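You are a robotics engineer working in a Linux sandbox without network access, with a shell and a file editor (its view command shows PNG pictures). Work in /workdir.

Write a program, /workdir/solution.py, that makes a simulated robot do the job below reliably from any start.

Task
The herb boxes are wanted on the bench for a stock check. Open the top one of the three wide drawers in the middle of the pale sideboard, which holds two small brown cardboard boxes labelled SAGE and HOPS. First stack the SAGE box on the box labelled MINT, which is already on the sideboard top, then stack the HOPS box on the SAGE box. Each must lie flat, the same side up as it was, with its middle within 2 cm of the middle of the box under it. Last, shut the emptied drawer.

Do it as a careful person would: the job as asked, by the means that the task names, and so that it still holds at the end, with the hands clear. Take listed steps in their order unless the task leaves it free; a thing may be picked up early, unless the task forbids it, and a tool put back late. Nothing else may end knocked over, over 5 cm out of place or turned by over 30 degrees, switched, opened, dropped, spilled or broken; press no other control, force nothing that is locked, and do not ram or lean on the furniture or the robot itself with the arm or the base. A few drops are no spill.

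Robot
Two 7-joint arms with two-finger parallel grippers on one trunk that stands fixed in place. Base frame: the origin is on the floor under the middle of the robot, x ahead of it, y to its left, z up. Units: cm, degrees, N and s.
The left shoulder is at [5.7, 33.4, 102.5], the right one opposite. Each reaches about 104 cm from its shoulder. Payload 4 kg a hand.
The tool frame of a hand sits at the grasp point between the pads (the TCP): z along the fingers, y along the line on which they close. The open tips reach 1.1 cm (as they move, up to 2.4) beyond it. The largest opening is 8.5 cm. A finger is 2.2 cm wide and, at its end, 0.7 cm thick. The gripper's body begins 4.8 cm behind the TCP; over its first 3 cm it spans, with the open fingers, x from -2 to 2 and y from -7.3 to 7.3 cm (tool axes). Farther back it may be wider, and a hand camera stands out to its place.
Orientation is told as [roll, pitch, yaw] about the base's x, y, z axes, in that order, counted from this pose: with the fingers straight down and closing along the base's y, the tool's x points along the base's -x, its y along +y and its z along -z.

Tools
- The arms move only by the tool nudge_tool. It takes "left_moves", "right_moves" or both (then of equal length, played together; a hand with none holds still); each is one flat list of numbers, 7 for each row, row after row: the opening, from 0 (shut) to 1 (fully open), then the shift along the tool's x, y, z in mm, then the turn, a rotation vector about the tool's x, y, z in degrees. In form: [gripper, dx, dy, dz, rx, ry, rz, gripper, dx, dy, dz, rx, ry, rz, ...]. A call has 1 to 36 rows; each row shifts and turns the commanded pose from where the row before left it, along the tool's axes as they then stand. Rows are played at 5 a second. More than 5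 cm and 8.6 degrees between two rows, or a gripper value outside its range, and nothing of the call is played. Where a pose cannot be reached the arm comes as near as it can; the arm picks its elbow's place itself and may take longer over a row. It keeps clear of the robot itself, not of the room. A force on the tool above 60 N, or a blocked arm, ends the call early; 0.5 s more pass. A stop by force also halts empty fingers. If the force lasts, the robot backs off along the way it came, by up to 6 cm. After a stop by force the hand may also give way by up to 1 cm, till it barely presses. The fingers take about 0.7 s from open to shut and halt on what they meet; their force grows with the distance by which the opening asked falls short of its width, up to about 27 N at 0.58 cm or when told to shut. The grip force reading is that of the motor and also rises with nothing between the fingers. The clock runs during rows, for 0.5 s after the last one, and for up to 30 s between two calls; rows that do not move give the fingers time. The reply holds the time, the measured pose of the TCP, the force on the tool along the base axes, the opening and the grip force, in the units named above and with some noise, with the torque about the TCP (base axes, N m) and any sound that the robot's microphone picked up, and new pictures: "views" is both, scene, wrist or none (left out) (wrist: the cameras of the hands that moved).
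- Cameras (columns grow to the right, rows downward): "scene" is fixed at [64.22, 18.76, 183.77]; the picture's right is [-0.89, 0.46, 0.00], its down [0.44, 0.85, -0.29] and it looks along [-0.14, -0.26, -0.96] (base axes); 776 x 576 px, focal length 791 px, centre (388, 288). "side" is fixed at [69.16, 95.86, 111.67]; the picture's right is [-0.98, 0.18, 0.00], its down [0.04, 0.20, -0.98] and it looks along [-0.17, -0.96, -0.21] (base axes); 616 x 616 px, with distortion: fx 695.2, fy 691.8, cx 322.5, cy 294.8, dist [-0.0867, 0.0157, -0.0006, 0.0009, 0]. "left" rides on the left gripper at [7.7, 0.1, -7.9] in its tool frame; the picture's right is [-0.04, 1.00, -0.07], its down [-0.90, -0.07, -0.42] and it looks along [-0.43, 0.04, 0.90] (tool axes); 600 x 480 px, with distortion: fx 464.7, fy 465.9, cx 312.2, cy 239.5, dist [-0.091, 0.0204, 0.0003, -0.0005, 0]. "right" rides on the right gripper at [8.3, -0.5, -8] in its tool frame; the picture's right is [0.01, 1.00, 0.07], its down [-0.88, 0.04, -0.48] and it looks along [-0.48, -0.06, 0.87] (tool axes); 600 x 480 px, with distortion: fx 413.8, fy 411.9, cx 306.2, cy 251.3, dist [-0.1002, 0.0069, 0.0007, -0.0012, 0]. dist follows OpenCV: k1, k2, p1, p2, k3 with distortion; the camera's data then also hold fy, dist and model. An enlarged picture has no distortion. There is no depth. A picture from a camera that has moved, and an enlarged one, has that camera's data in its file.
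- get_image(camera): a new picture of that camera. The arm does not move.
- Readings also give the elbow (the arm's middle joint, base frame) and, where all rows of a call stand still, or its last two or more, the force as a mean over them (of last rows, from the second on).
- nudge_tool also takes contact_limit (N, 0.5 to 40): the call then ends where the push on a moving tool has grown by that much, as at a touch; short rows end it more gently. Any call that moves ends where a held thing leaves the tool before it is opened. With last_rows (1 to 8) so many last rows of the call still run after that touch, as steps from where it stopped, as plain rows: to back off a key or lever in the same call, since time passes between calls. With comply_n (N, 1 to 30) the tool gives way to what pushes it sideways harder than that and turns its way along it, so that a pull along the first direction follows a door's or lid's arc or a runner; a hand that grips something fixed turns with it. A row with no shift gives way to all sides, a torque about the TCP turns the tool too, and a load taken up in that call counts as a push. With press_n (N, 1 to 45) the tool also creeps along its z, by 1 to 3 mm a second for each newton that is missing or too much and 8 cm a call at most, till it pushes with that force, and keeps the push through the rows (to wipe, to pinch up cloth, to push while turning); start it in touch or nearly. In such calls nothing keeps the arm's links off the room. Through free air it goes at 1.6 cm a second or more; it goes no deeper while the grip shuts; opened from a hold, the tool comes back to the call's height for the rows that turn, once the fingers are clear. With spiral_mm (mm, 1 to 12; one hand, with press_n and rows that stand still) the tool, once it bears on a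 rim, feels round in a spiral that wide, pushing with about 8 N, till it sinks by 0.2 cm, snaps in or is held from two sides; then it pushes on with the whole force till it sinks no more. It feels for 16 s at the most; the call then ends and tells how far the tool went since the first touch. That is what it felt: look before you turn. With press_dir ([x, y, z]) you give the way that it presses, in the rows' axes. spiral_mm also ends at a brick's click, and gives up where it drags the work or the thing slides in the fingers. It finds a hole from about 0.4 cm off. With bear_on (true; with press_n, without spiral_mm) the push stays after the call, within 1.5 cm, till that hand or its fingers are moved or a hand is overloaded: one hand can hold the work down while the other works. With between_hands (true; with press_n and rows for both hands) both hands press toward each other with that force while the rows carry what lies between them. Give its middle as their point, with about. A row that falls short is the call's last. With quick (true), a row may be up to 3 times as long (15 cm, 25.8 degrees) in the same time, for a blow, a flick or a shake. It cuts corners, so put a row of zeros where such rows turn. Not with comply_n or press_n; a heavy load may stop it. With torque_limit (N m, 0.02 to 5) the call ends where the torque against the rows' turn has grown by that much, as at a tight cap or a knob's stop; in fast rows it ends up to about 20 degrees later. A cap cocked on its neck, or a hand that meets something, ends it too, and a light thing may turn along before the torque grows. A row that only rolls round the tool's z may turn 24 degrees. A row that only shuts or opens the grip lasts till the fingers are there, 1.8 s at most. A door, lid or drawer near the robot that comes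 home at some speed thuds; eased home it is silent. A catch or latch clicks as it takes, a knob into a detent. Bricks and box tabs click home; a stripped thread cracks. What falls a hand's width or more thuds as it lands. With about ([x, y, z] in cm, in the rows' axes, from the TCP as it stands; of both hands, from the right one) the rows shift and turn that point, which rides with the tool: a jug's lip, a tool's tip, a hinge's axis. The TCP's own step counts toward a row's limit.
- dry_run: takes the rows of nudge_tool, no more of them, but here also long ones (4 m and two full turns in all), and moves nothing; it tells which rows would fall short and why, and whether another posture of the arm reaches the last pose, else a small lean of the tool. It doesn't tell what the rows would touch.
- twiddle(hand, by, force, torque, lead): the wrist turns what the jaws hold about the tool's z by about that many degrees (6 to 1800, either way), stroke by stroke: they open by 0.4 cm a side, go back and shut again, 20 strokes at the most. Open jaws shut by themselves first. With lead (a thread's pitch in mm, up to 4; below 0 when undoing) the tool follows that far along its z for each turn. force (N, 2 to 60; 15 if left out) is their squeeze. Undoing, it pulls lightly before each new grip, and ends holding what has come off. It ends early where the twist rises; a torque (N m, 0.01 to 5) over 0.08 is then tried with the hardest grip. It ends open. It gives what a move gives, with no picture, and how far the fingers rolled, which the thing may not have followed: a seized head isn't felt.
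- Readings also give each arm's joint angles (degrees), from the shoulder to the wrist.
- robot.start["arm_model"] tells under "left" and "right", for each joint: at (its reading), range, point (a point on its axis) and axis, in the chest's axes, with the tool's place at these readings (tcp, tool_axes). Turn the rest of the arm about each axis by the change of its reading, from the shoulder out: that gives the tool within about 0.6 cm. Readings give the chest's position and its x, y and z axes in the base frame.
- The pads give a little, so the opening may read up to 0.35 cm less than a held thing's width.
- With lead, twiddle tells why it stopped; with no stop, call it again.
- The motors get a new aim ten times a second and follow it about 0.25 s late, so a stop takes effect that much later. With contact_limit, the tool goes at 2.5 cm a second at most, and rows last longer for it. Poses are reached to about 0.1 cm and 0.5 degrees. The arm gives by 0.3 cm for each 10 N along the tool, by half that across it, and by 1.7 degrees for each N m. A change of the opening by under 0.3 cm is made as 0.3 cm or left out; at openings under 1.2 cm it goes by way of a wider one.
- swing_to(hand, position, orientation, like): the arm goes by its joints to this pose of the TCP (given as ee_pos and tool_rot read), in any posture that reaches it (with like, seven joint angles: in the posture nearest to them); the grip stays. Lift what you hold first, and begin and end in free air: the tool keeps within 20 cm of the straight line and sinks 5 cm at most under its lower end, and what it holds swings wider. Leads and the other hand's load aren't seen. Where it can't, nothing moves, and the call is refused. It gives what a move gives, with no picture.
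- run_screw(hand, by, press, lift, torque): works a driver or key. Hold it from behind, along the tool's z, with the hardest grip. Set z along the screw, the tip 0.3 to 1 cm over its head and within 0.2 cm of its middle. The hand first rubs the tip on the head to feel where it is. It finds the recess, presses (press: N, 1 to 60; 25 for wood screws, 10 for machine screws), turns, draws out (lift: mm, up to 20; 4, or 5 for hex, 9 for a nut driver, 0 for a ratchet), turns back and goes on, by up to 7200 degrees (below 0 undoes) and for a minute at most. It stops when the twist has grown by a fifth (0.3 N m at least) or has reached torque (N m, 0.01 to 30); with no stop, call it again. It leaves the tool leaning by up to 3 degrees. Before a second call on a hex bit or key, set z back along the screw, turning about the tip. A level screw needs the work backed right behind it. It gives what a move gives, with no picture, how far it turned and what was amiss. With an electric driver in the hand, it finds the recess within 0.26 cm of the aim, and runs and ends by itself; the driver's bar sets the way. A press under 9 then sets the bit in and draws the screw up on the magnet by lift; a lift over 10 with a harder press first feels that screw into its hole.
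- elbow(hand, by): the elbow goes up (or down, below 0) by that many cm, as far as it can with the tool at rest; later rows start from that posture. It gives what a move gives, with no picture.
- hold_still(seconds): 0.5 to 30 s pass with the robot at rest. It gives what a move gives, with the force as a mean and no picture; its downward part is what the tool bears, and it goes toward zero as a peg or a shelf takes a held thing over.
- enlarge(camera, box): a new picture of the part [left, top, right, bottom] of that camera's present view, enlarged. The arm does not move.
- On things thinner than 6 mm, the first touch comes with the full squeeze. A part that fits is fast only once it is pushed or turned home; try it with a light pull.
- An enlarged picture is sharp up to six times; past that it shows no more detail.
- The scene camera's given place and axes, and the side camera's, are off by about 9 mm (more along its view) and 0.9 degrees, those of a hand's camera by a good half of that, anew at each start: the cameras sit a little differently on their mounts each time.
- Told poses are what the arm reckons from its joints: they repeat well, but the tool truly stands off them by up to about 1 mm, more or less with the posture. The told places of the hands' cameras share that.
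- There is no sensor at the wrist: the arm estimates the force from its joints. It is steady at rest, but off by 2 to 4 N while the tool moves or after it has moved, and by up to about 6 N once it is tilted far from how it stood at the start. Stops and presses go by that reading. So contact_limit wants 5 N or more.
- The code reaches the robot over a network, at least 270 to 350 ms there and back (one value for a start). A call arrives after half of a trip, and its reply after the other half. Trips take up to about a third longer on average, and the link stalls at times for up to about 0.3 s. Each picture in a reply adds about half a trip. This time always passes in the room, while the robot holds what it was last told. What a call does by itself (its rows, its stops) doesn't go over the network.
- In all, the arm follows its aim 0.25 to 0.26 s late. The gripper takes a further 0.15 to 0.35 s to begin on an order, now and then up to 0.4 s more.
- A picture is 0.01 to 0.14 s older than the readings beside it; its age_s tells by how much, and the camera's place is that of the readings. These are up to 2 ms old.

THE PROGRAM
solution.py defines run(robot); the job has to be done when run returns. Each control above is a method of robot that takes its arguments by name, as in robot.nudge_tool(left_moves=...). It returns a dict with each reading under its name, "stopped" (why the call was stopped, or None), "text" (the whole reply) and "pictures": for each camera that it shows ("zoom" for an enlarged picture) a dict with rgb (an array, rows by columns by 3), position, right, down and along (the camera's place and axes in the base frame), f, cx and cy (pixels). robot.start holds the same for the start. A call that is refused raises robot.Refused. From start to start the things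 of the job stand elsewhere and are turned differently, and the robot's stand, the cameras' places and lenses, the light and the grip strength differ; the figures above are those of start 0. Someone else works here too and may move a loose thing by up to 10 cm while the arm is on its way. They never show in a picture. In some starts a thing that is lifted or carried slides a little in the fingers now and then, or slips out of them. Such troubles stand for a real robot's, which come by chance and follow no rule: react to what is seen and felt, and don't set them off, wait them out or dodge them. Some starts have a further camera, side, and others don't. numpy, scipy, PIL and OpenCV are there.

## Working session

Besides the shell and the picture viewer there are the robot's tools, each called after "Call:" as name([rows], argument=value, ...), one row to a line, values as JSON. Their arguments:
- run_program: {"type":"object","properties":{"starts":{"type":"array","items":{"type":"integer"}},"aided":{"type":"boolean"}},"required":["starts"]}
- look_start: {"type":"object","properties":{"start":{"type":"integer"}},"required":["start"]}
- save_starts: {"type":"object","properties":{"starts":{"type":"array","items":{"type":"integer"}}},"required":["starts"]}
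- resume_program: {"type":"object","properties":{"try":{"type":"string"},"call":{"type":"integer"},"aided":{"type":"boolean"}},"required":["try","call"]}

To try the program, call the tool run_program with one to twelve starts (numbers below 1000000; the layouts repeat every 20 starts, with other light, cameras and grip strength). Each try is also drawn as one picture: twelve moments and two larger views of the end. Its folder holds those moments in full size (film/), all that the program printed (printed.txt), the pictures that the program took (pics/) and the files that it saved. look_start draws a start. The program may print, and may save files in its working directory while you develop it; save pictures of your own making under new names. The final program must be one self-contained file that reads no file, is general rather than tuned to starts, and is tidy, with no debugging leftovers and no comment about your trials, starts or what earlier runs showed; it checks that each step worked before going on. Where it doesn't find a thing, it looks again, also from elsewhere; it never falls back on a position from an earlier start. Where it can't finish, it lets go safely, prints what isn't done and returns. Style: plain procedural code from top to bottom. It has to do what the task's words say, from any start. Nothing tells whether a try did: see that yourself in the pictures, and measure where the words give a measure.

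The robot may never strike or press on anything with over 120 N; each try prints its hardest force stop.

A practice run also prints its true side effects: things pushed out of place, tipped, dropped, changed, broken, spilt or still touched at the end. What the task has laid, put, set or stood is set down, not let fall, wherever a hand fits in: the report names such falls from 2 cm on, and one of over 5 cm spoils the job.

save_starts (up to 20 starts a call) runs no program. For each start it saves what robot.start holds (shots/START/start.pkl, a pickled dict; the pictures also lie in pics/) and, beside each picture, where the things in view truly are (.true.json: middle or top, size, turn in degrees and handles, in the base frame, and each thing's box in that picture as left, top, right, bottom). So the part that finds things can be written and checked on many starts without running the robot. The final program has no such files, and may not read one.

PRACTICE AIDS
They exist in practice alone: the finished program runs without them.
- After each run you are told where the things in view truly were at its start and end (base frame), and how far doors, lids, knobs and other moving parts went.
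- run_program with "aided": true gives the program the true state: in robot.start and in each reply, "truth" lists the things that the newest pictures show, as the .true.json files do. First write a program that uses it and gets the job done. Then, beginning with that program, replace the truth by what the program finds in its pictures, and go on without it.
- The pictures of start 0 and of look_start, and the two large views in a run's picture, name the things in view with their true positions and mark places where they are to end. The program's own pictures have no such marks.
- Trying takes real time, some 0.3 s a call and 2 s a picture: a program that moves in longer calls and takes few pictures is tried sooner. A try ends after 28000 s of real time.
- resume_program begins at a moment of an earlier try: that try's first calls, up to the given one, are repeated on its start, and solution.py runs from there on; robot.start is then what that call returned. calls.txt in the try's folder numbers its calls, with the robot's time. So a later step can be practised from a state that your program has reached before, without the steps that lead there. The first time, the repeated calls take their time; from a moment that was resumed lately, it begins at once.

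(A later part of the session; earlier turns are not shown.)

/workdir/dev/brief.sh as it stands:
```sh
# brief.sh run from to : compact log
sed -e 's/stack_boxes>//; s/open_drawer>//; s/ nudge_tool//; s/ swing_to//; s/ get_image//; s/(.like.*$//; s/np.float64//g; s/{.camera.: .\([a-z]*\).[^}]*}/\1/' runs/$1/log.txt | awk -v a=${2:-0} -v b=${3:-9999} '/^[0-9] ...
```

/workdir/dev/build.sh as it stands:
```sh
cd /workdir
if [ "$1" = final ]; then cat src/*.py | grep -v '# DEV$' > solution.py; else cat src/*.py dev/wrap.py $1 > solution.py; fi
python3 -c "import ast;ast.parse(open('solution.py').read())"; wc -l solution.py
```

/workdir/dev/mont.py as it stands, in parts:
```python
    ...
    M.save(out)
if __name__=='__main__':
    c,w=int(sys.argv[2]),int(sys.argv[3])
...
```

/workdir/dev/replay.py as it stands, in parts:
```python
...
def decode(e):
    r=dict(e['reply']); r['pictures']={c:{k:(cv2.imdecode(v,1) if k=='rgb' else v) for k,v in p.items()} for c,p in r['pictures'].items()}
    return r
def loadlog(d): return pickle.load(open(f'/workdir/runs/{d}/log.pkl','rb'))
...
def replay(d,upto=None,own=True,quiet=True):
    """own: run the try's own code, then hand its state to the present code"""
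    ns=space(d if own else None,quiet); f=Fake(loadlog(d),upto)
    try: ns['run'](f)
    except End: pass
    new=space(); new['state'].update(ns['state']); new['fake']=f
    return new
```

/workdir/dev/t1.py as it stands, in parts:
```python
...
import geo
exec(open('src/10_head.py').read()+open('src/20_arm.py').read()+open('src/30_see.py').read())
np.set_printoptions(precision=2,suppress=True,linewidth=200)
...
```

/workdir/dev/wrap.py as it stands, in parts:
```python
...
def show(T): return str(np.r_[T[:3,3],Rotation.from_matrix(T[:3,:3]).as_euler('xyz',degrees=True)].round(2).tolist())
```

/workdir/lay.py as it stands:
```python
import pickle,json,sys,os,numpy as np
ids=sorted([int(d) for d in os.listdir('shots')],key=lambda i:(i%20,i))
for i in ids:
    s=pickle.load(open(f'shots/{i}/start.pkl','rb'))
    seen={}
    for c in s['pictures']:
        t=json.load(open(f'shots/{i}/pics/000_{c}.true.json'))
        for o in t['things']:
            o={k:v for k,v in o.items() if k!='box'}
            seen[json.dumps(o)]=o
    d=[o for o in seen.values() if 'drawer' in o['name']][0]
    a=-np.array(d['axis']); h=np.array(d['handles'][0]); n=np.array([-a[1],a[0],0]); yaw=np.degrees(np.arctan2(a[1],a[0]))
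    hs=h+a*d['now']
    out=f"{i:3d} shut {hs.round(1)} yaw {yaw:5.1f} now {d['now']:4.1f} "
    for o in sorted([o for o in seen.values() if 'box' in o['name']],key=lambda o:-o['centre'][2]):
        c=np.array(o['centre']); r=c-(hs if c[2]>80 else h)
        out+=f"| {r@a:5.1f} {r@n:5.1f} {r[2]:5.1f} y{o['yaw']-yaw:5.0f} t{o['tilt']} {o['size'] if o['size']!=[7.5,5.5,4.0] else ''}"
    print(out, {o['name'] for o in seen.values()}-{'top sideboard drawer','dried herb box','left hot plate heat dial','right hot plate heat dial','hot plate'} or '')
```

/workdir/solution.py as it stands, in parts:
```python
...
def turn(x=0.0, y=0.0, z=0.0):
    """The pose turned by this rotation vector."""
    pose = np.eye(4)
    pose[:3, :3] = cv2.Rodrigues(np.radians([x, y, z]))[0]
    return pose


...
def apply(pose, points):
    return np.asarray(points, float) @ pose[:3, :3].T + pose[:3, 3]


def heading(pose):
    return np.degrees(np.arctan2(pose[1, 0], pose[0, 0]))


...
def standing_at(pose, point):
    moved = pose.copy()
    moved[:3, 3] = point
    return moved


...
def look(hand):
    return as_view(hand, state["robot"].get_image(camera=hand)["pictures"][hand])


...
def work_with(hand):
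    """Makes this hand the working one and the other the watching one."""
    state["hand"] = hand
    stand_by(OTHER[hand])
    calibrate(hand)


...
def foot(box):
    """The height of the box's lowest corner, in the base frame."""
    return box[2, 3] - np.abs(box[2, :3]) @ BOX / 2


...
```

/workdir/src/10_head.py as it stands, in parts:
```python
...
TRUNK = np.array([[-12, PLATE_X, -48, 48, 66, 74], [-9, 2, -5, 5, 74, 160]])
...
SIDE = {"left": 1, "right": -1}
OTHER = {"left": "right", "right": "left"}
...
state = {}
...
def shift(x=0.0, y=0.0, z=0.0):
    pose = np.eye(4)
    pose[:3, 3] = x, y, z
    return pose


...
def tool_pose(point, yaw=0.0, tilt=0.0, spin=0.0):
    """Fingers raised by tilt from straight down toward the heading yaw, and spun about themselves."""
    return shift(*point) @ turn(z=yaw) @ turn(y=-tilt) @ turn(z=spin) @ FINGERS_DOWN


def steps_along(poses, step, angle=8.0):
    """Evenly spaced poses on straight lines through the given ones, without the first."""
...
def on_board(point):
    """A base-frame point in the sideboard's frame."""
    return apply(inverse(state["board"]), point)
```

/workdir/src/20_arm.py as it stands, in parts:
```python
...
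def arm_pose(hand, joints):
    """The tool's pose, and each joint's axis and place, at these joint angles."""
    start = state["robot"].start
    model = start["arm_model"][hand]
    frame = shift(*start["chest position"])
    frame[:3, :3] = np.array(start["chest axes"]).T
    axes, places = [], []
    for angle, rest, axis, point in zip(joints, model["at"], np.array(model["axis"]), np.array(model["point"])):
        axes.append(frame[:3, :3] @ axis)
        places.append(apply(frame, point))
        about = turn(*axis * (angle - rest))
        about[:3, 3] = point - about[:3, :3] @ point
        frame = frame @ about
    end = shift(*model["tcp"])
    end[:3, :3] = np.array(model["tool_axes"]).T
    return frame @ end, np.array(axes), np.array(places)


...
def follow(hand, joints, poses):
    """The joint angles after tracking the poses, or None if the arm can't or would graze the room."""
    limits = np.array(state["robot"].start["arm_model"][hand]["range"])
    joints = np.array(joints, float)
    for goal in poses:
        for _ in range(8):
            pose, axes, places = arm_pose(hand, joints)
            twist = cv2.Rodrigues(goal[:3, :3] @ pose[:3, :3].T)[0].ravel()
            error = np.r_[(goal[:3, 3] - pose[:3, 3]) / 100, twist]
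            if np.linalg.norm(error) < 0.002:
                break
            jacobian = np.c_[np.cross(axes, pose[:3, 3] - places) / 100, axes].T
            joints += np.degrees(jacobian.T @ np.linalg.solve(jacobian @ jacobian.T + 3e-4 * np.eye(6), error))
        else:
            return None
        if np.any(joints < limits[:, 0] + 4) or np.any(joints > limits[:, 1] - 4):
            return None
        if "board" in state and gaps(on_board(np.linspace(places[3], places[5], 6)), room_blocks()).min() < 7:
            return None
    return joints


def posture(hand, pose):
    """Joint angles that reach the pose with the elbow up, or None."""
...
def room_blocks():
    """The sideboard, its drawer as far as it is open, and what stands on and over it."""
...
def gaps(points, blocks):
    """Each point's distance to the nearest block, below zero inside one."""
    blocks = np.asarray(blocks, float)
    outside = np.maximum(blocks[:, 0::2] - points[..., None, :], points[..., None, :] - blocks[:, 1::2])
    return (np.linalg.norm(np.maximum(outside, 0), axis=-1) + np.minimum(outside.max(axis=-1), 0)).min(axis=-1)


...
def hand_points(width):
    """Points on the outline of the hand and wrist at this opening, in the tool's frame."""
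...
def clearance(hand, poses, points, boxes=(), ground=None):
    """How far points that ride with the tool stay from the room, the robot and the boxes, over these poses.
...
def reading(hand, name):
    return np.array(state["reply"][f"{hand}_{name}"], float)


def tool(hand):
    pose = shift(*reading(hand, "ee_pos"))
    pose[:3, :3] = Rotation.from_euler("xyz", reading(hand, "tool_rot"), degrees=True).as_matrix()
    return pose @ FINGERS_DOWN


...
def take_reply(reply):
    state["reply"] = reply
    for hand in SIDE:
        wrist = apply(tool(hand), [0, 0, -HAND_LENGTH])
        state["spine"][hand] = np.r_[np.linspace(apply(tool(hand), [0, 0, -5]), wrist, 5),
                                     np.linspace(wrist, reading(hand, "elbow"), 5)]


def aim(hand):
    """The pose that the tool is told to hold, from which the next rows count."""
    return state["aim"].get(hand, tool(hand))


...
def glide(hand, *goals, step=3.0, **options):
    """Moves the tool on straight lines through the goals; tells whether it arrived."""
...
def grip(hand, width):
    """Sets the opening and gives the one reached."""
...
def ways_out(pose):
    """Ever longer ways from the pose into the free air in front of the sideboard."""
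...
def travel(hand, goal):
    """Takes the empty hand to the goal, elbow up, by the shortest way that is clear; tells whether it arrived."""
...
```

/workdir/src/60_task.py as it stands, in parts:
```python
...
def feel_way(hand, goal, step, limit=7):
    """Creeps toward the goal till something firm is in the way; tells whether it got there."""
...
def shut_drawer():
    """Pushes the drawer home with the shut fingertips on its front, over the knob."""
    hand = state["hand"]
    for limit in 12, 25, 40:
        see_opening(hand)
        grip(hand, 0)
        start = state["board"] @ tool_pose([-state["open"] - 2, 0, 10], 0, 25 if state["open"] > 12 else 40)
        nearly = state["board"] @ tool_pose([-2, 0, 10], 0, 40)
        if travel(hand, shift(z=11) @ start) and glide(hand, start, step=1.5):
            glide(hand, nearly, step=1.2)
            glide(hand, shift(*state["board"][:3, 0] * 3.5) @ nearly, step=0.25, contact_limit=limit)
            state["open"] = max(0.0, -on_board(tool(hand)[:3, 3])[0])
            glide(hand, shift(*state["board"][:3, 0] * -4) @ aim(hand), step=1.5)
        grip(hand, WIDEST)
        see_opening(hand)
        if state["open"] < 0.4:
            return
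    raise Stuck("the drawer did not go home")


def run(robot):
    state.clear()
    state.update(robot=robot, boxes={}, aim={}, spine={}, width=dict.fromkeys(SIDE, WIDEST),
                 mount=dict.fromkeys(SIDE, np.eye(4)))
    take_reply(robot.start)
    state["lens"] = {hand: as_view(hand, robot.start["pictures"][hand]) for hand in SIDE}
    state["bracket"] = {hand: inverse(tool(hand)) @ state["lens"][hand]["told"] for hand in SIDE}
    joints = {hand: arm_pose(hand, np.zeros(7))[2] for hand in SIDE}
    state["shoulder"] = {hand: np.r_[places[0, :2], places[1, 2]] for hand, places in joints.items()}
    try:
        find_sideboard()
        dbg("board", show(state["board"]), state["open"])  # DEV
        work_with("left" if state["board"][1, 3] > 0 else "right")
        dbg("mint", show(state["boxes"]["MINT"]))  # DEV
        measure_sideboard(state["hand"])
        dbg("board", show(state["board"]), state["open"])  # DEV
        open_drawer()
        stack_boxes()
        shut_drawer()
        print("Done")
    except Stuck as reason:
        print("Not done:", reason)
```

```bash
cd /workdir && bash dev/brief.sh 007_start1 38 80 250 | grep -E "plan|grip_gently|feel_way|expected|put_down>look " ; grep -h "held thing left" runs/007_start1[01]/log.txt | sed 's/.*STOP//' ; python3 - <<'E'
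import sys; sys.path.insert(0,'/workdir/dev')
from replay import *
for d,n in (('007_start11',83),('007_start11',47)):
    e=[e for e in loadlog(d) if e['n']==n][0]
    print([l for l in e['reply']['text'].split('\n') if not l.startswith(('right','chest','left_'))])
E
```

```text
42 pick_up>feel_way>glide right {'contact_limit': 7} t 132.4 [35.99, 0.44, 63.97] [-8.2, 15.0, -131.0] F [-0.8, -1.2, -0.2] w 8.46 0.1 q [ 28 60 -18 119 -22 -11 37] 
43 pick_up>grip_gently>grip right t 134.3 [36.0, 0.44, 64.0] [-8.1, 15.0, -131.0] F [-0.7, -1.0, 0.0] w 5.85 1.3 q [ 28 60 -18 119 -22 -11 37] 
44 pick_up>grip_gently>grip right t 135.9 [35.98, 0.47, 64.11] [-8.0, 15.0, -131.0] F [-1.3, -1.3, 2.5] w 5.62 19.2 q [ 28 60 -18 119 -22 -11 37] 
47 put_down>look right [33.04, ([38.8, -3.2, 94.1], -129.0, 2), ([64.2, -2.0, 87.2], -120.0, 0), ([46.4, -16.5, 62.7], 56.0, 0)]
50 put_down>look right [33.04, ([64.3, -2.1, 94.0], -121.0, 6), ([64.2, -2.0, 87.2], -120.0, 0), ([46.4, -16.5, 62.7], 56.0, 0)]
 # expected [64.3, -2.15, 94.2, -0.1, 0.0, -120.07]
52 put_down>feel_way>glide right {'contact_limit': 7} t 152.4 [64.84, -1.03, 92.32] [-0.1, 15.0, -120.1] F [0.7, 0.6, 0.8] w 5.34 10.9 q [ 25 46 1 61 -11 61 40] ('STOP', 'stopped in row 19 (right hand): the force on the tool changed by as much as was
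 # plan HOPS ((3.51), (5.5), 8.5, '[46.36, -16.52, 64.64, 163.47, 14.41, 51.7]', 'held', '[0.47, 0.0, 1.74, 180.0, 15.0, -0.0]', 'goal', '[64.16, -2.09, 95.24, 0.0, 0.0, -120.19]')
63 pick_up>feel_way>glide right {'contact_limit': 7} t 184.4 [46.55, -16.52, 64.58] [16.5, -14.5, -128.1] F [1.6, 1.2, 1.9] w 8.46 0.0 q [ 40 61 6 100 28 32 -8] 
64 pick_up>grip_gently>grip right t 186.2 [46.54, -16.5, 64.62] [16.5, -14.5, -128.1] F [1.7, 1.1, 2.7] w 5.97 4.0 q [ 40 61 6 100 28 32 -8] 
65 pick_up>grip_gently>grip right t 188.2 [46.5, -16.5, 64.67] [16.5, -14.5, -128.4] F [0.0, 0.3, 0.9] w 5.77 27.6 q [ 40 61 6 100 27 32 -8] 
68 put_down>look right [33.04, ([64.2, -2.0, 91.2], -120.0, 0), ([64.1, -1.9, 87.2], -120.0, 0), ([42.3, -9.3, 98.1], 55.0, 0)]
71 put_down>look right [33.04, ([64.2, -2.0, 91.2], -120.0, 0), ([64.1, -1.9, 87.2], -120.0, 0), ([64.3, -2.1, 98.0], -121.0, 16)]
 # expected [64.12, -2.14, 98.18, -0.1, 0.3, -120.37]
73 put_down>feel_way>glide right {'contact_limit': 7} t 206.7 [64.18, -2.07, 97.65] [0.1, -15.3, 59.6] F [-0.6, 0.0, 3.8] w 5.73 25.8 q [ 37 44 30 60 -32 71 -129] ('STOP', 'stopped in row 16 (right hand): the force on the tool changed by as much as w
74 put_down>feel_way>glide right {'contact_limit': 7} t 209.2 [64.2, -2.11, 96.38] [-0.1, -14.8, 59.8] F [0.5, -0.9, 6.7] w 5.34 9.8 q [ 37 44 29 61 -32 70 -128] 
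', 'stopped in row 6 (left hand): the held thing left the tool; the commanded pose is now the ') {'heard': 'thud', 'stopped in row 6 (left hand)': 'the held thing left the tool; the commanded pose is now the measured one'}
', 'stopped in row 13 (left hand): the held thing left the tool; the commanded pose is now the') {'heard': 'thud', 'stopped in row 13 (left hand)': 'the held thing left the tool; the commanded pose is now the measured one'}
', 'stopped in row 6 (left hand): the held thing left the tool; the commanded pose is now the ') {'stopped in row 6 (left hand)': 'the held thing left the tool; the commanded pose is now the measured one'}
', 'stopped in row 7 (left hand): the held thing left the tool; the commanded pose is now the ') {'stopped in row 7 (left hand)': 'the held thing left the tool; the commanded pose is now the measured one'}
['clock: 240.6', "left joints allow a turn about the tool's z of: [130.0, -300.0]", 'stopped in row 6 (left hand): the held thing left the tool; the commanded pose is now the measured one']
['clock: 138.9', "left joints allow a turn about the tool's z of: [160.0, -320.0]", 'heard: thud', 'stopped in row 13 (left hand): the held thing left the tool; the commanded pose is now the measured one']
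```

```bash
cd /workdir && grep -H -E "hook_front>glide|pull_knob>glide.*comply" runs/007*/log.txt | sed -E 's/runs.007_(start[0-9]+).*(hook|pull).* F \[([-0-9.]+),.*/\1 \2 \3/' | awk '$3>4' | tr '\n' ';'; cat > /tmp/a.py <<'E'
import sys; sys.path.insert(0,'/workdir/dev')
from replay import *
def why(hand,poses,points):
    poses=np.asarray(poses); placed=(points @ poses[:, :3, :3].transpose(0, 2, 1) + poses[:, None, :3, 3]).reshape(-1, 3)
    g=[gaps(on_board(placed),[b]).min() for b in room_blocks()]
    return 'room%d %.1f trunk %.1f %.1f other %.1f'%(np.argmin(g),min(g),gaps(placed,TRUNK[:1]).min(),gaps(placed,TRUNK[1:]).min(),np.linalg.norm(placed[::4, None] - state["spine"][OTHER[hand]], axis=-1).min() - 11)
def dbgtravel(hand,goal):
  points, boxes = hand_points(state["width"][hand]), state["boxes"].values()
  print('from',show(tool(hand)),why(hand,[tool(hand)],points),reading(hand,'joint angles'),'\nto',show(goal),why(hand,[goal],points),posture(hand,goal))
  for leave in ways_out(tool(hand)): print(' leave',follow(hand, reading(hand, "joint angles"), steps_along(leave,3)),why(hand,leave[:1]+steps_along(leave,3),points))
  for leave in ways_out(goal): print(' arrive',posture(hand,leave[-1]),why(hand,leave[:1]+steps_along(leave,3),points))
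if __name__=='__main__':
  globals().update(replay('007_start8'))
  hand=state['hand']; x = max(-state["open"] - 2, 24 - state["board"][0, 3])
  dbgtravel(hand,state["board"] @ tool_pose([x, 0, 20], 0, 8, 15 * SIDE[hand]))
  globals().update(replay('007_start9'))
  hand=state['hand']
  dbgtravel(hand,shift(z=11)@state["board"] @ tool_pose([-state["open"] - 2, 0, 10], 0, 25))
E
python3 /tmp/a.py; python3 lay.py
```

```text
start0 pull 13.9;start0 hook 14.2;start1 pull 12.1;start1 hook 11.9;start10 pull 9.2;start10 hook 10.6;start11 pull 10.9;start11 hook 14.3;start12 hook 24.0;start12 hook 22.3;start12 hook 22.6;start2 pull 15.1;start2 hook 17.5;start3 pull 18.4;start5 pull 16.4;start5 hook 16.7;start6 pull 11.3;start6 hook 11.3;start7 pull 12.5;start7 hook 13.7;start8 pull 8.0;start9 pull 16.1;start9 hook 18.2;Not done: the drawer's knob was lost from sight
from [32.04, -11.06, 81.93, 179.8, 39.8, 177.1] room12 3.8 trunk 7.5 5.1 other 33.5 [ 39.3  47.8 -50.6 144.5  95.6  74.4   5.6] 
to [33.08, -11.13, 90.8, 177.92, 7.73, 162.1] room12 7.2 trunk 19.6 19.7 other 25.4 [ 44.12  12.83  -0.   121.74   9.04  40.3  111.48]
 leave [ 39.3  47.8 -50.6 144.5  95.6  74.4   5.6] room12 3.8 trunk 7.5 5.1 other 33.5
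 leave None room12 3.8 trunk 7.5 5.1 other 28.9
 leave None room12 3.8 trunk 7.5 5.1 other 25.1
 leave None room12 3.8 trunk 7.5 1.5 other 33.4
 leave None room12 3.8 trunk 7.5 1.5 other 29.6
 leave None room12 3.8 trunk 7.5 1.5 other 24.4
 arrive [ 44.12  12.83  -0.   121.74   9.04  40.3  111.48] room12 7.2 trunk 19.6 19.7 other 25.4
 arrive [ 44.12   8.76  -0.   117.55   7.8   48.47 113.21] room12 7.2 trunk 19.6 19.7 other 24.7
 arrive [ 44.12   2.24  -0.   104.51   6.3   67.88 116.02] room12 7.2 trunk 19.6 19.7 other 23.5
 arrive [ 45.43   5.47  -0.   115.08   7.34  54.32 112.79] room12 7.2 trunk 19.6 18.7 other 24.8
 arrive [ 45.43   3.42  -0.   111.2    6.87  60.21 113.66] room12 7.2 trunk 19.6 18.7 other 24.2
 arrive [ 45.43   1.36  -0.   105.44   6.43  67.98 114.67] room12 7.2 trunk 19.6 18.7 other 23.6
Not done: the drawer did not go home
from [24.14, 2.17, 91.89, 178.0, 7.6, 159.4] room12 6.7 trunk 16.8 10.3 other 27.5 [ 66.   19.1  -3.1 109.7  11.3  49.6  83.4] 
to [20.77, 2.5, 92.89, 180.0, 25.0, 174.42] room12 8.6 trunk 17.5 -0.5 other 26.4 [ 87.28  19.05  -0.   113.65  31.82  53.2   66.42]
 leave [ 66.   19.1  -3.1 109.7  11.3  49.6  83.4] room12 6.7 trunk 16.8 10.3 other 27.5
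 leave [ 65.63  15.82  -3.55 105.71  10.18  56.85  85.1 ] room12 6.7 trunk 16.8 10.3 other 24.8
 leave [57.33 14.06 -0.93 88.33  7.55 74.28 99.52] room12 6.7 trunk 16.8 10.3 other 23.8
 leave [ 66.58  13.51  -4.01 102.79   9.65  62.19  84.71] room12 6.7 trunk 16.8 9.3 other 23.3
 leave [66.46 11.77 -4.11 99.09  9.1  67.55 85.76] room12 6.7 trunk 16.8 9.3 other 22.6
 leave [57.78 14.08 -0.32 88.32  7.42 74.25 99.68] room12 6.7 trunk 16.8 9.3 other 22.3
 arrive [ 87.28  19.05  -0.   113.65  31.82  53.2   66.42] room12 8.6 trunk 17.5 -0.5 other 26.4
 arrive [ 87.28  16.22  -0.   110.84  29.84  58.05  69.92] room12 8.6 trunk 17.5 -0.5 other 23.2
 arrive [70.34 11.07 -0.   97.14 26.32 67.61 94.76] room12 8.6 trunk 17.5 -0.5 other 21.6
 arrive [ 91.85  13.85  -0.   106.84  27.44  65.45  69.6 ] room12 8.6 trunk 17.5 -2.9 other 21.8
 arrive [ 91.85  11.87  -0.   103.29  26.42  70.38  72.3 ] room12 8.6 trunk 17.5 -2.9 other 21.6
 arrive [70.34 11.07 -0.   97.14 26.32 67.61 94.76] room12 8.6 trunk 17.5 -2.9 other 20.3
  0 shut [68.  -5.8 70.6] yaw  -0.6 now  0.0 |  12.0   3.8  17.0 y -134 t0  
 20 shut [68.  -5.8 70.6] yaw  -0.6 now  0.0 |  12.0   3.8  17.0 y -134 t0  
  1 shut [54.8 -6.1 70.2] yaw   2.3 now  5.4 |   9.5   3.7  17.0 y -122 t0 |  13.7   6.3  -7.5 y -131 t0 |  24.2 -10.2  -7.5 y   54 t0  
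 21 shut [54.8 -6.1 70.2] yaw   2.3 now  5.4 |   9.5   3.7  17.0 y -122 t0 |  13.7   6.3  -7.5 y -131 t0 |  24.2 -10.2  -7.5 y   54 t0  
  2 shut [57.6 -0.6 70.8] yaw   1.7 now  0.0 |   7.7   2.2  17.0 y  107 t0  
 22 shut [57.6 -0.6 70.8] yaw   1.7 now  0.0 |   7.7   2.2  17.0 y  107 t0  
  3 shut [71.9 -3.5 71.4] yaw  -6.3 now  6.6 |  13.9  -3.0  17.0 y    7 t0 |  22.2  -1.5  -7.5 y    3 t0 |  31.6  -7.9  -7.5 y -115 t0  
 23 shut [71.9 -3.5 71.4] yaw  -6.3 now  6.6 |  13.9  -3.0  17.0 y    7 t0 |  22.2  -1.5  -7.5 y    3 t0 |  31.6  -7.9  -7.5 y -115 t0  
  4 shut [62.2  0.9 70.8] yaw  -5.8 now  5.3 |  14.0   5.2  17.0 y -111 t0 |  26.7   8.2  -7.5 y   10 t0 |  29.4  -1.6  -7.5 y   17 t0  
 24 shut [62.2  0.9 70.8] yaw  -5.8 now  5.3 |  14.0   5.2  17.0 y -111 t0 |  26.7   8.2  -7.5 y   10 t0 |  29.4  -1.6  -7.5 y   17 t0  
  5 shut [67.2  9.8 71.8] yaw   5.7 now  3.6 |  12.6  -5.5  17.0 y -171 t0 |  27.4 -12.0  -7.5 y   -8 t0  
 25 shut [67.2  9.8 71.8] yaw   5.7 now  3.6 |  12.6  -5.5  17.0 y -171 t0 |  27.4 -12.0  -7.5 y   -8 t0  
  6 shut [63.   4.  71.2] yaw   5.1 now  0.0 |  10.4  -0.6  17.0 y -136 t0  
 26 shut [63.   3.9 71.2] yaw   5.1 now  0.0 |  10.4  -0.5  17.0 y -136 t0  
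  7 shut [61.6  3.3 71.7] yaw  -2.9 now  5.1 |   5.9   3.6  17.0 y  -55 t0 |  29.9  -2.3  -7.5 y  112 t0  
 27 shut [61.6  3.3 71.7] yaw  -2.9 now  5.1 |   5.9   3.6  17.0 y  -55 t0  
  8 shut [ 55.1 -12.2  70.7] yaw  -2.3 now  4.3 |   8.4  -2.6  17.0 y -175 t0 |  22.3   4.3  -7.4 y -171 t0 |  23.5  -5.4  -7.4 y  -20 t0  
 28 shut [ 55.1 -12.2  70.7] yaw  -2.3 now  4.3 |   8.4  -2.6  17.0 y -175 t0 |  23.5  -5.4  -7.4 y  -20 t0  {'vials drawer', 'copper pan', 'caps drawer', 'droppers drawer', 'corks drawer'}
  9 shut [55.2 -0.9 71.9] yaw  -5.8 now  3.4 |  13.8   4.2  17.0 y  -75 t0 |  16.4   6.5  -7.4 y  143 t0 |  22.8  -7.6  -7.4 y -118 t0  
 29 shut [55.2 -0.8 71.9] yaw  -5.8 now  3.4 |  13.8   4.2  17.0 y  -75 t0 |  16.5   6.4  -7.4 y  144 t0 |  22.8  -7.6  -7.4 y -118 t0  
 10 shut [56.6  1.9 71.3] yaw  -4.6 now  5.0 |  11.2   0.2  17.0 y   63 t0 |  22.7   9.5  -7.5 y -160 t0 |  22.2 -10.5  -7.5 y  -77 t0  
 30 shut [56.6  1.8 71.3] yaw  -4.6 now  5.0 |  11.1   0.3  17.0 y   63 t0 |  22.7   9.6  -7.5 y -160 t0 |  22.2 -10.4  -7.5 y  -77 t0  
 11 shut [59.   1.3 70.8] yaw  -5.1 now  0.0 |  11.8   8.5  17.0 y -175 t0  
 31 shut [59.   1.3 70.8] yaw  -5.1 now  0.0 |  11.8   8.5  17.0 y -175 t0  
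 12 shut [64.7  0.1 71.8] yaw   0.6 now  6.4 |  13.2   0.9  17.0 y   -5 t0 |  25.0   7.9  -7.4 y  151 t0 |  28.9  -8.2  -7.4 y  134 t0  
 32 shut [64.7  0.1 71.8] yaw   0.6 now  6.4 |  13.2   0.9  17.0 y   -5 t0 |  25.0   7.9  -7.4 y  151 t0 |  28.9  -8.2  -7.4 y  134 t0  
 13 shut [66.1  1.  71. ] yaw   3.4 now  6.8 |   9.4   3.5  17.0 y   16 t0 |  14.4   2.2  -7.5 y  -46 t0  
 33 shut [66.1  1.  71. ] yaw   3.4 now  6.8 |   9.4   3.5  17.0 y   16 t0 |  14.4   2.2  -7.5 y  -46 t0  
 14 shut [67.4 -4.5 71.7] yaw  -6.3 now  6.3 |   4.2   1.5  17.0 y  -66 t0 |  13.1  11.9  -7.4 y -171 t0  
 34 shut [67.4 -4.4 71.7] yaw  -6.3 now  6.3 |   4.2   1.4  17.0 y  -66 t0 |  13.1  11.8  -7.4 y -171 t0 |  34.3  -4.2  -7.4 y  121 t0  
 15 shut [65.2 -1.7 70.1] yaw  -2.9 now  5.1 |   8.2  -4.5  17.0 y  -18 t0 |  24.4  -7.0  -7.5 y -156 t0  
 35 shut [65.2 -1.7 70.1] yaw  -2.9 now  5.1 |   8.2  -4.5  17.0 y  -18 t0 |  24.4  -7.0  -7.5 y -156 t0  
 16 shut [61.3 -5.9 70. ] yaw   4.0 now  0.0 |   5.5  -2.0  17.0 y  -41 t0  
 36 shut [61.3 -5.9 70. ] yaw   4.0 now  0.0 |   5.5  -2.0  17.0 y  -41 t0  
 17 shut [ 68.  -11.7  71.3] yaw  -6.9 now  2.6 |   8.7  -4.0  17.0 y -156 t0 |  13.2  -8.0  -7.4 y    3 t0  
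 37 shut [ 68.  -11.7  71.3] yaw  -6.9 now  2.6 |   8.7  -4.0  17.0 y -156 t0  
 18 shut [72.6 -0.1 70.6] yaw  -0.0 now  0.0 |  22.5  -4.4  17.0 y  168 t0  
 38 shut [72.6 -0.1 70.6] yaw  -0.0 now  0.0 |  22.5  -4.4  17.0 y  168 t0  
 19 shut [65.8 -7.8 71.2] yaw   1.7 now  0.0 |  12.8   4.0  17.0 y -145 t0  
 39 shut [65.8 -7.8 71.2] yaw   1.7 now  0.0 |  12.7   4.0  17.0 y -145 t0  
```

```bash
cd /workdir && cat > dev/sub.py <<'E'
def sub(f,a,b):
    f='/workdir/src/'+f if '/' not in f else f
    t=open(f).read(); assert t.count(a)==1,(f,a,t.count(a)); open(f,'w').write(t.replace(a,b))
def setfn(f,name,new):
    """replace a whole top-level function (new='' deletes)"""
    import re
    f='/workdir/src/'+f; t=open(f).read()
    m=re.search(r'^def '+name+r'\(.*?(?=^\S|\Z)',t[:],re.S|re.M)
    i=t.index('def '+name+'('); j=re.search(r'\n\n\n(?=\S)|\n*\Z',t[i:]); k=i+j.start()
    t=t[:i]+new.strip('\n')+t[k:] if new else t[:i]+t[i+j.end():]
    open(f,'w').write(t)
E
cat > dev/resume.py <<'E'
"""resume.py run call test.py : solution.py = src + wrapper + state of that moment + test() from the file"""
import sys,pickle,base64,subprocess; sys.path.insert(0,'/workdir/dev')
from replay import *
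ns=replay(sys.argv[1],int(sys.argv[2])); st=dict(ns['state']); r=st.pop('robot')
st.setdefault('start',r.start); st['start']={k:v for k,v in st['start'].items() if k not in('pictures','truth')}
st['lens']={h:{k:(np.zeros(v[k].shape[:2]+(0,)) if k=='rgb' else v[k]) for k in v if k not in('log','spots','card')} for h,v in st['lens'].items()}
st['aim']={}
open('/tmp/resume_tail.py','w').write(open(sys.argv[3]).read()+f'''
def _run(robot):
    import base64
    state.update(pickle.loads(base64.b64decode({base64.b64encode(pickle.dumps(st))!r})),robot=robot)
    take_reply(robot.hold_still(seconds=0.5))
    try: test(state['hand'])
    except Stuck as e: print('Stuck',e)
''')
subprocess.run('bash dev/build.sh /tmp/resume_tail.py',shell=True)
E
python3 - <<'E'
import sys; sys.path.insert(0,'/workdir/dev')
from sub import *
sub('20_arm.py','''    start = state["robot"].start
''','''    start = state["start"]
''')
sub('20_arm.py','''    limits = np.array(state["robot"].start["arm_model"][hand]["range"])
    joints = np.array(joints, float)
''','''    joints = np.array(joints, float)
    low, high = np.array(state["start"]["arm_model"][hand]["range"]).T + [[4], [-4]]
    low, high = np.clip(joints - 1, low - 4, low), np.clip(joints + 1, high, high + 4)
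''')
sub('20_arm.py','''np.any(joints < limits[:, 0] + 4) or np.any(joints > limits[:, 1] - 4)''','''np.any(joints < low) or np.any(joints > high)''')
sub('60_task.py','''state.update(robot=robot, boxes''','''state.update(robot=robot, start=robot.start, boxes''')
sub('60_task.py','''        work_with("left" if state["board"][1, 3] > 0 else "right")
''','''        work_with(min(SIDE, key=lambda hand: abs(np.linalg.norm(state["board"][:3, 3] - state["shoulder"][hand]) - 72)))
''')
sub('60_task.py','''        start = state["board"] @ tool_pose([-state["open"] - 2, 0, 10], 0, 25 if state["open"] > 12 else 40)
''','''        far = np.interp(state["open"], [5, 25], [0, 1])
        start = state["board"] @ tool_pose([-state["open"] - 2, 0, 10 + 1.5 * far], 0, 40 - 32 * far)
''')
E
cat > /tmp/t.py <<'E'
def test(hand):
    def tr(): look(hand); print([(o['centre'],o['yaw'],o['tilt']) for o in state['robot'].truth if 'herb' in o['name']])
    for name,tilt,w,dz,dyaw in (('HOPS',15,3.0,0.0,30),('SAGE',30,0,0.0,0)):
        box=state['boxes'][name]
        grip(hand,w)
        pose=tool_pose(apply(box,[0,0,2]),heading(state['board']),tilt)
        pts=apply(pose,hand_points(w)); low=pts[pts[:,2]<pts[:,2].min()+0.05].mean(0)
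        pose=shift(*(apply(box,[0,0,2])-low))@pose
        print(clearance(hand,[pose],hand_points(w),[],foot(box)))
        top=shift(-10,0,28)@pose
        print(travel(hand,top), glide(hand,shift(z=2)@pose))
        tr()
        feel_way(hand,shift(z=-1)@pose,0.15,6); print('touch',tool(hand)[:3,3]-pose[:3,3],reading(hand,'force'))
        g=shift(-8,-3 if name=='SAGE' else -5,dz)@aim(hand); g=standing_at(turn(z=dyaw)@g,g[:3,3])
        glide(hand,g,step=0.6); print('end',tool(hand)[:3,3]-pose[:3,3],reading(hand,'force'))
        glide(hand,shift(z=3)@g,top); tr()
E
python3 dev/resume.py 007_start7 38 /tmp/t.py
```

```text
1276 solution.py
Not done: no plan
```

Call:
resume_program(try="007_start7", call=38, aided=true)

```text
start 7: the program ran to its end; ended at 155 s after 18 calls; force stops 0; side effects: none; picture: runs/008_start7/film.png
truly, at the start (base frame, cm): top sideboard drawer middle [73.9, 2.9, 68.4], slid to 5.11 (shut 0.0, open 34.8); dried herb box middle [67.7, 6.6, 88.7], turned -58.0 degrees; dried herb box middle [86.2, -0.2, 64.2], turned 109.0 degrees; left hot plate heat dial middle [68.4, -19.4, 91.0], turned to 210.0 degrees (shut 210.0, open 0.0)
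truly, at the end (base frame, cm): top sideboard drawer middle [45.6, 4.2, 68.4], slid to 33.45 (shut 0.0, open 34.8); dried herb box middle [60.5, 13.2, 64.2], turned -68.0 degrees; dried herb box middle [67.7, 6.6, 88.7], turned -58.0 degrees; dried herb box middle [52.1, -2.0, 64.2], turned 131.0 degrees; right hot plate heat dial middle [67.3, -42.4, 91.0], turned to 210.0 degrees (shut 210.0, open 0.0); left hot plate heat dial middle [68.4, -19.4, 91.0], turned to 210.0 degrees (shut 210.0, open 0.0); hot plate middle [81.9, -31.6, 90.9], turned -93.0 degrees
truly, parts that move: top sideboard drawer slides from 0 (shut) to 348 (open) mm: 51.1 at the start, 51.1 to 334.8 on the way, 334.5 at the end; left hot plate heat dial turns from 210 (shut) to 0 (open) degrees: 210 at the start, 210 to 210 on the way, 210 at the end; right hot plate heat dial turns from 210 (shut) to 0 (open) degrees: 210 at the start, 210 to 210 on the way, 210 at the end; corks drawer slides from 0 (shut) to 125 (open) mm: 0 at the start, 0 to 0 on the way, 0 at the end; vials drawer slides from 0 (shut) to 125 (open) mm: 0 at the start, 0 to 0 on the way, 0 at the end; caps drawer slides from 0 (shut) to 125 (open) mm: 0 at the start, 0 to 0 on the way, 0 at the end; droppers drawer slides from 0 (shut) to 125 (open) mm: 0 at the start, 0 to 0 on the way, 0 at the end; middle sideboard drawer slides from 0 (shut) to 348 (open) mm: 0 at the start, 0 to 0 on the way, 0 at the end
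2.7565897376192856
True True
[([60.5, 13.2, 64.2], -68.0, 0), ([67.7, 6.6, 88.7], -58.0, 0), ([57.9, 1.1, 64.2], 109.0, 0)]
touch [-0.02 -0.11 -0.  ] [-1.5  1.8  2.8]
end [-8.08 -5.05  0.02] [-0.7  0.4  1.9]
[([60.5, 13.2, 64.2], -68.0, 0), ([67.7, 6.6, 88.7], -58.0, 0), ([52.1, -2.0, 64.2], 131.0, 0)]
-0.26089608485403026
True True
[([60.5, 13.2, 64.2], -68.0, 0), ([67.7, 6.6, 88.7], -58.0, 0), ([52.1, -2.0, 64.2], 131.0, 0)]
touch [ 0.08 -0.12  1.42] [-2.  -0.7  0.2]
end [-7.89 -2.96  1.45] [-0.8  0.8 -1.6]
[([60.5, 13.2, 64.2], -68.0, 0), ([67.7, 6.6, 88.7], -58.0, 0), ([52.1, -2.0, 64.2], 131.0, 0)]
```

```bash
cd /workdir && cat > /tmp/b.py <<'E'
import sys; sys.path.insert(0,'/workdir/dev')
from replay import *
ims=[]
for s in (0,1,2,3,5,6,9,10,11):
    L=loadlog(f'007_start{s}')
    z=[e for e in L if 'zoom' in e['reply']['pictures']][-1]
    d=[e for e in L if e['who'].endswith('take_stock>look')][0]
    for e in z,d:
        p=list(decode(e)['pictures'].values())[0]['rgb']; ims.append(cv2.resize(p,(300,240),interpolation=cv2.INTER_AREA)[...,::-1])
cv2.imwrite('/tmp/m.png',np.vstack([np.hstack(ims[i:i+6]) for i in range(0,18,6)]))
E
python3 /tmp/b.py
```

```text
(no output)
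```

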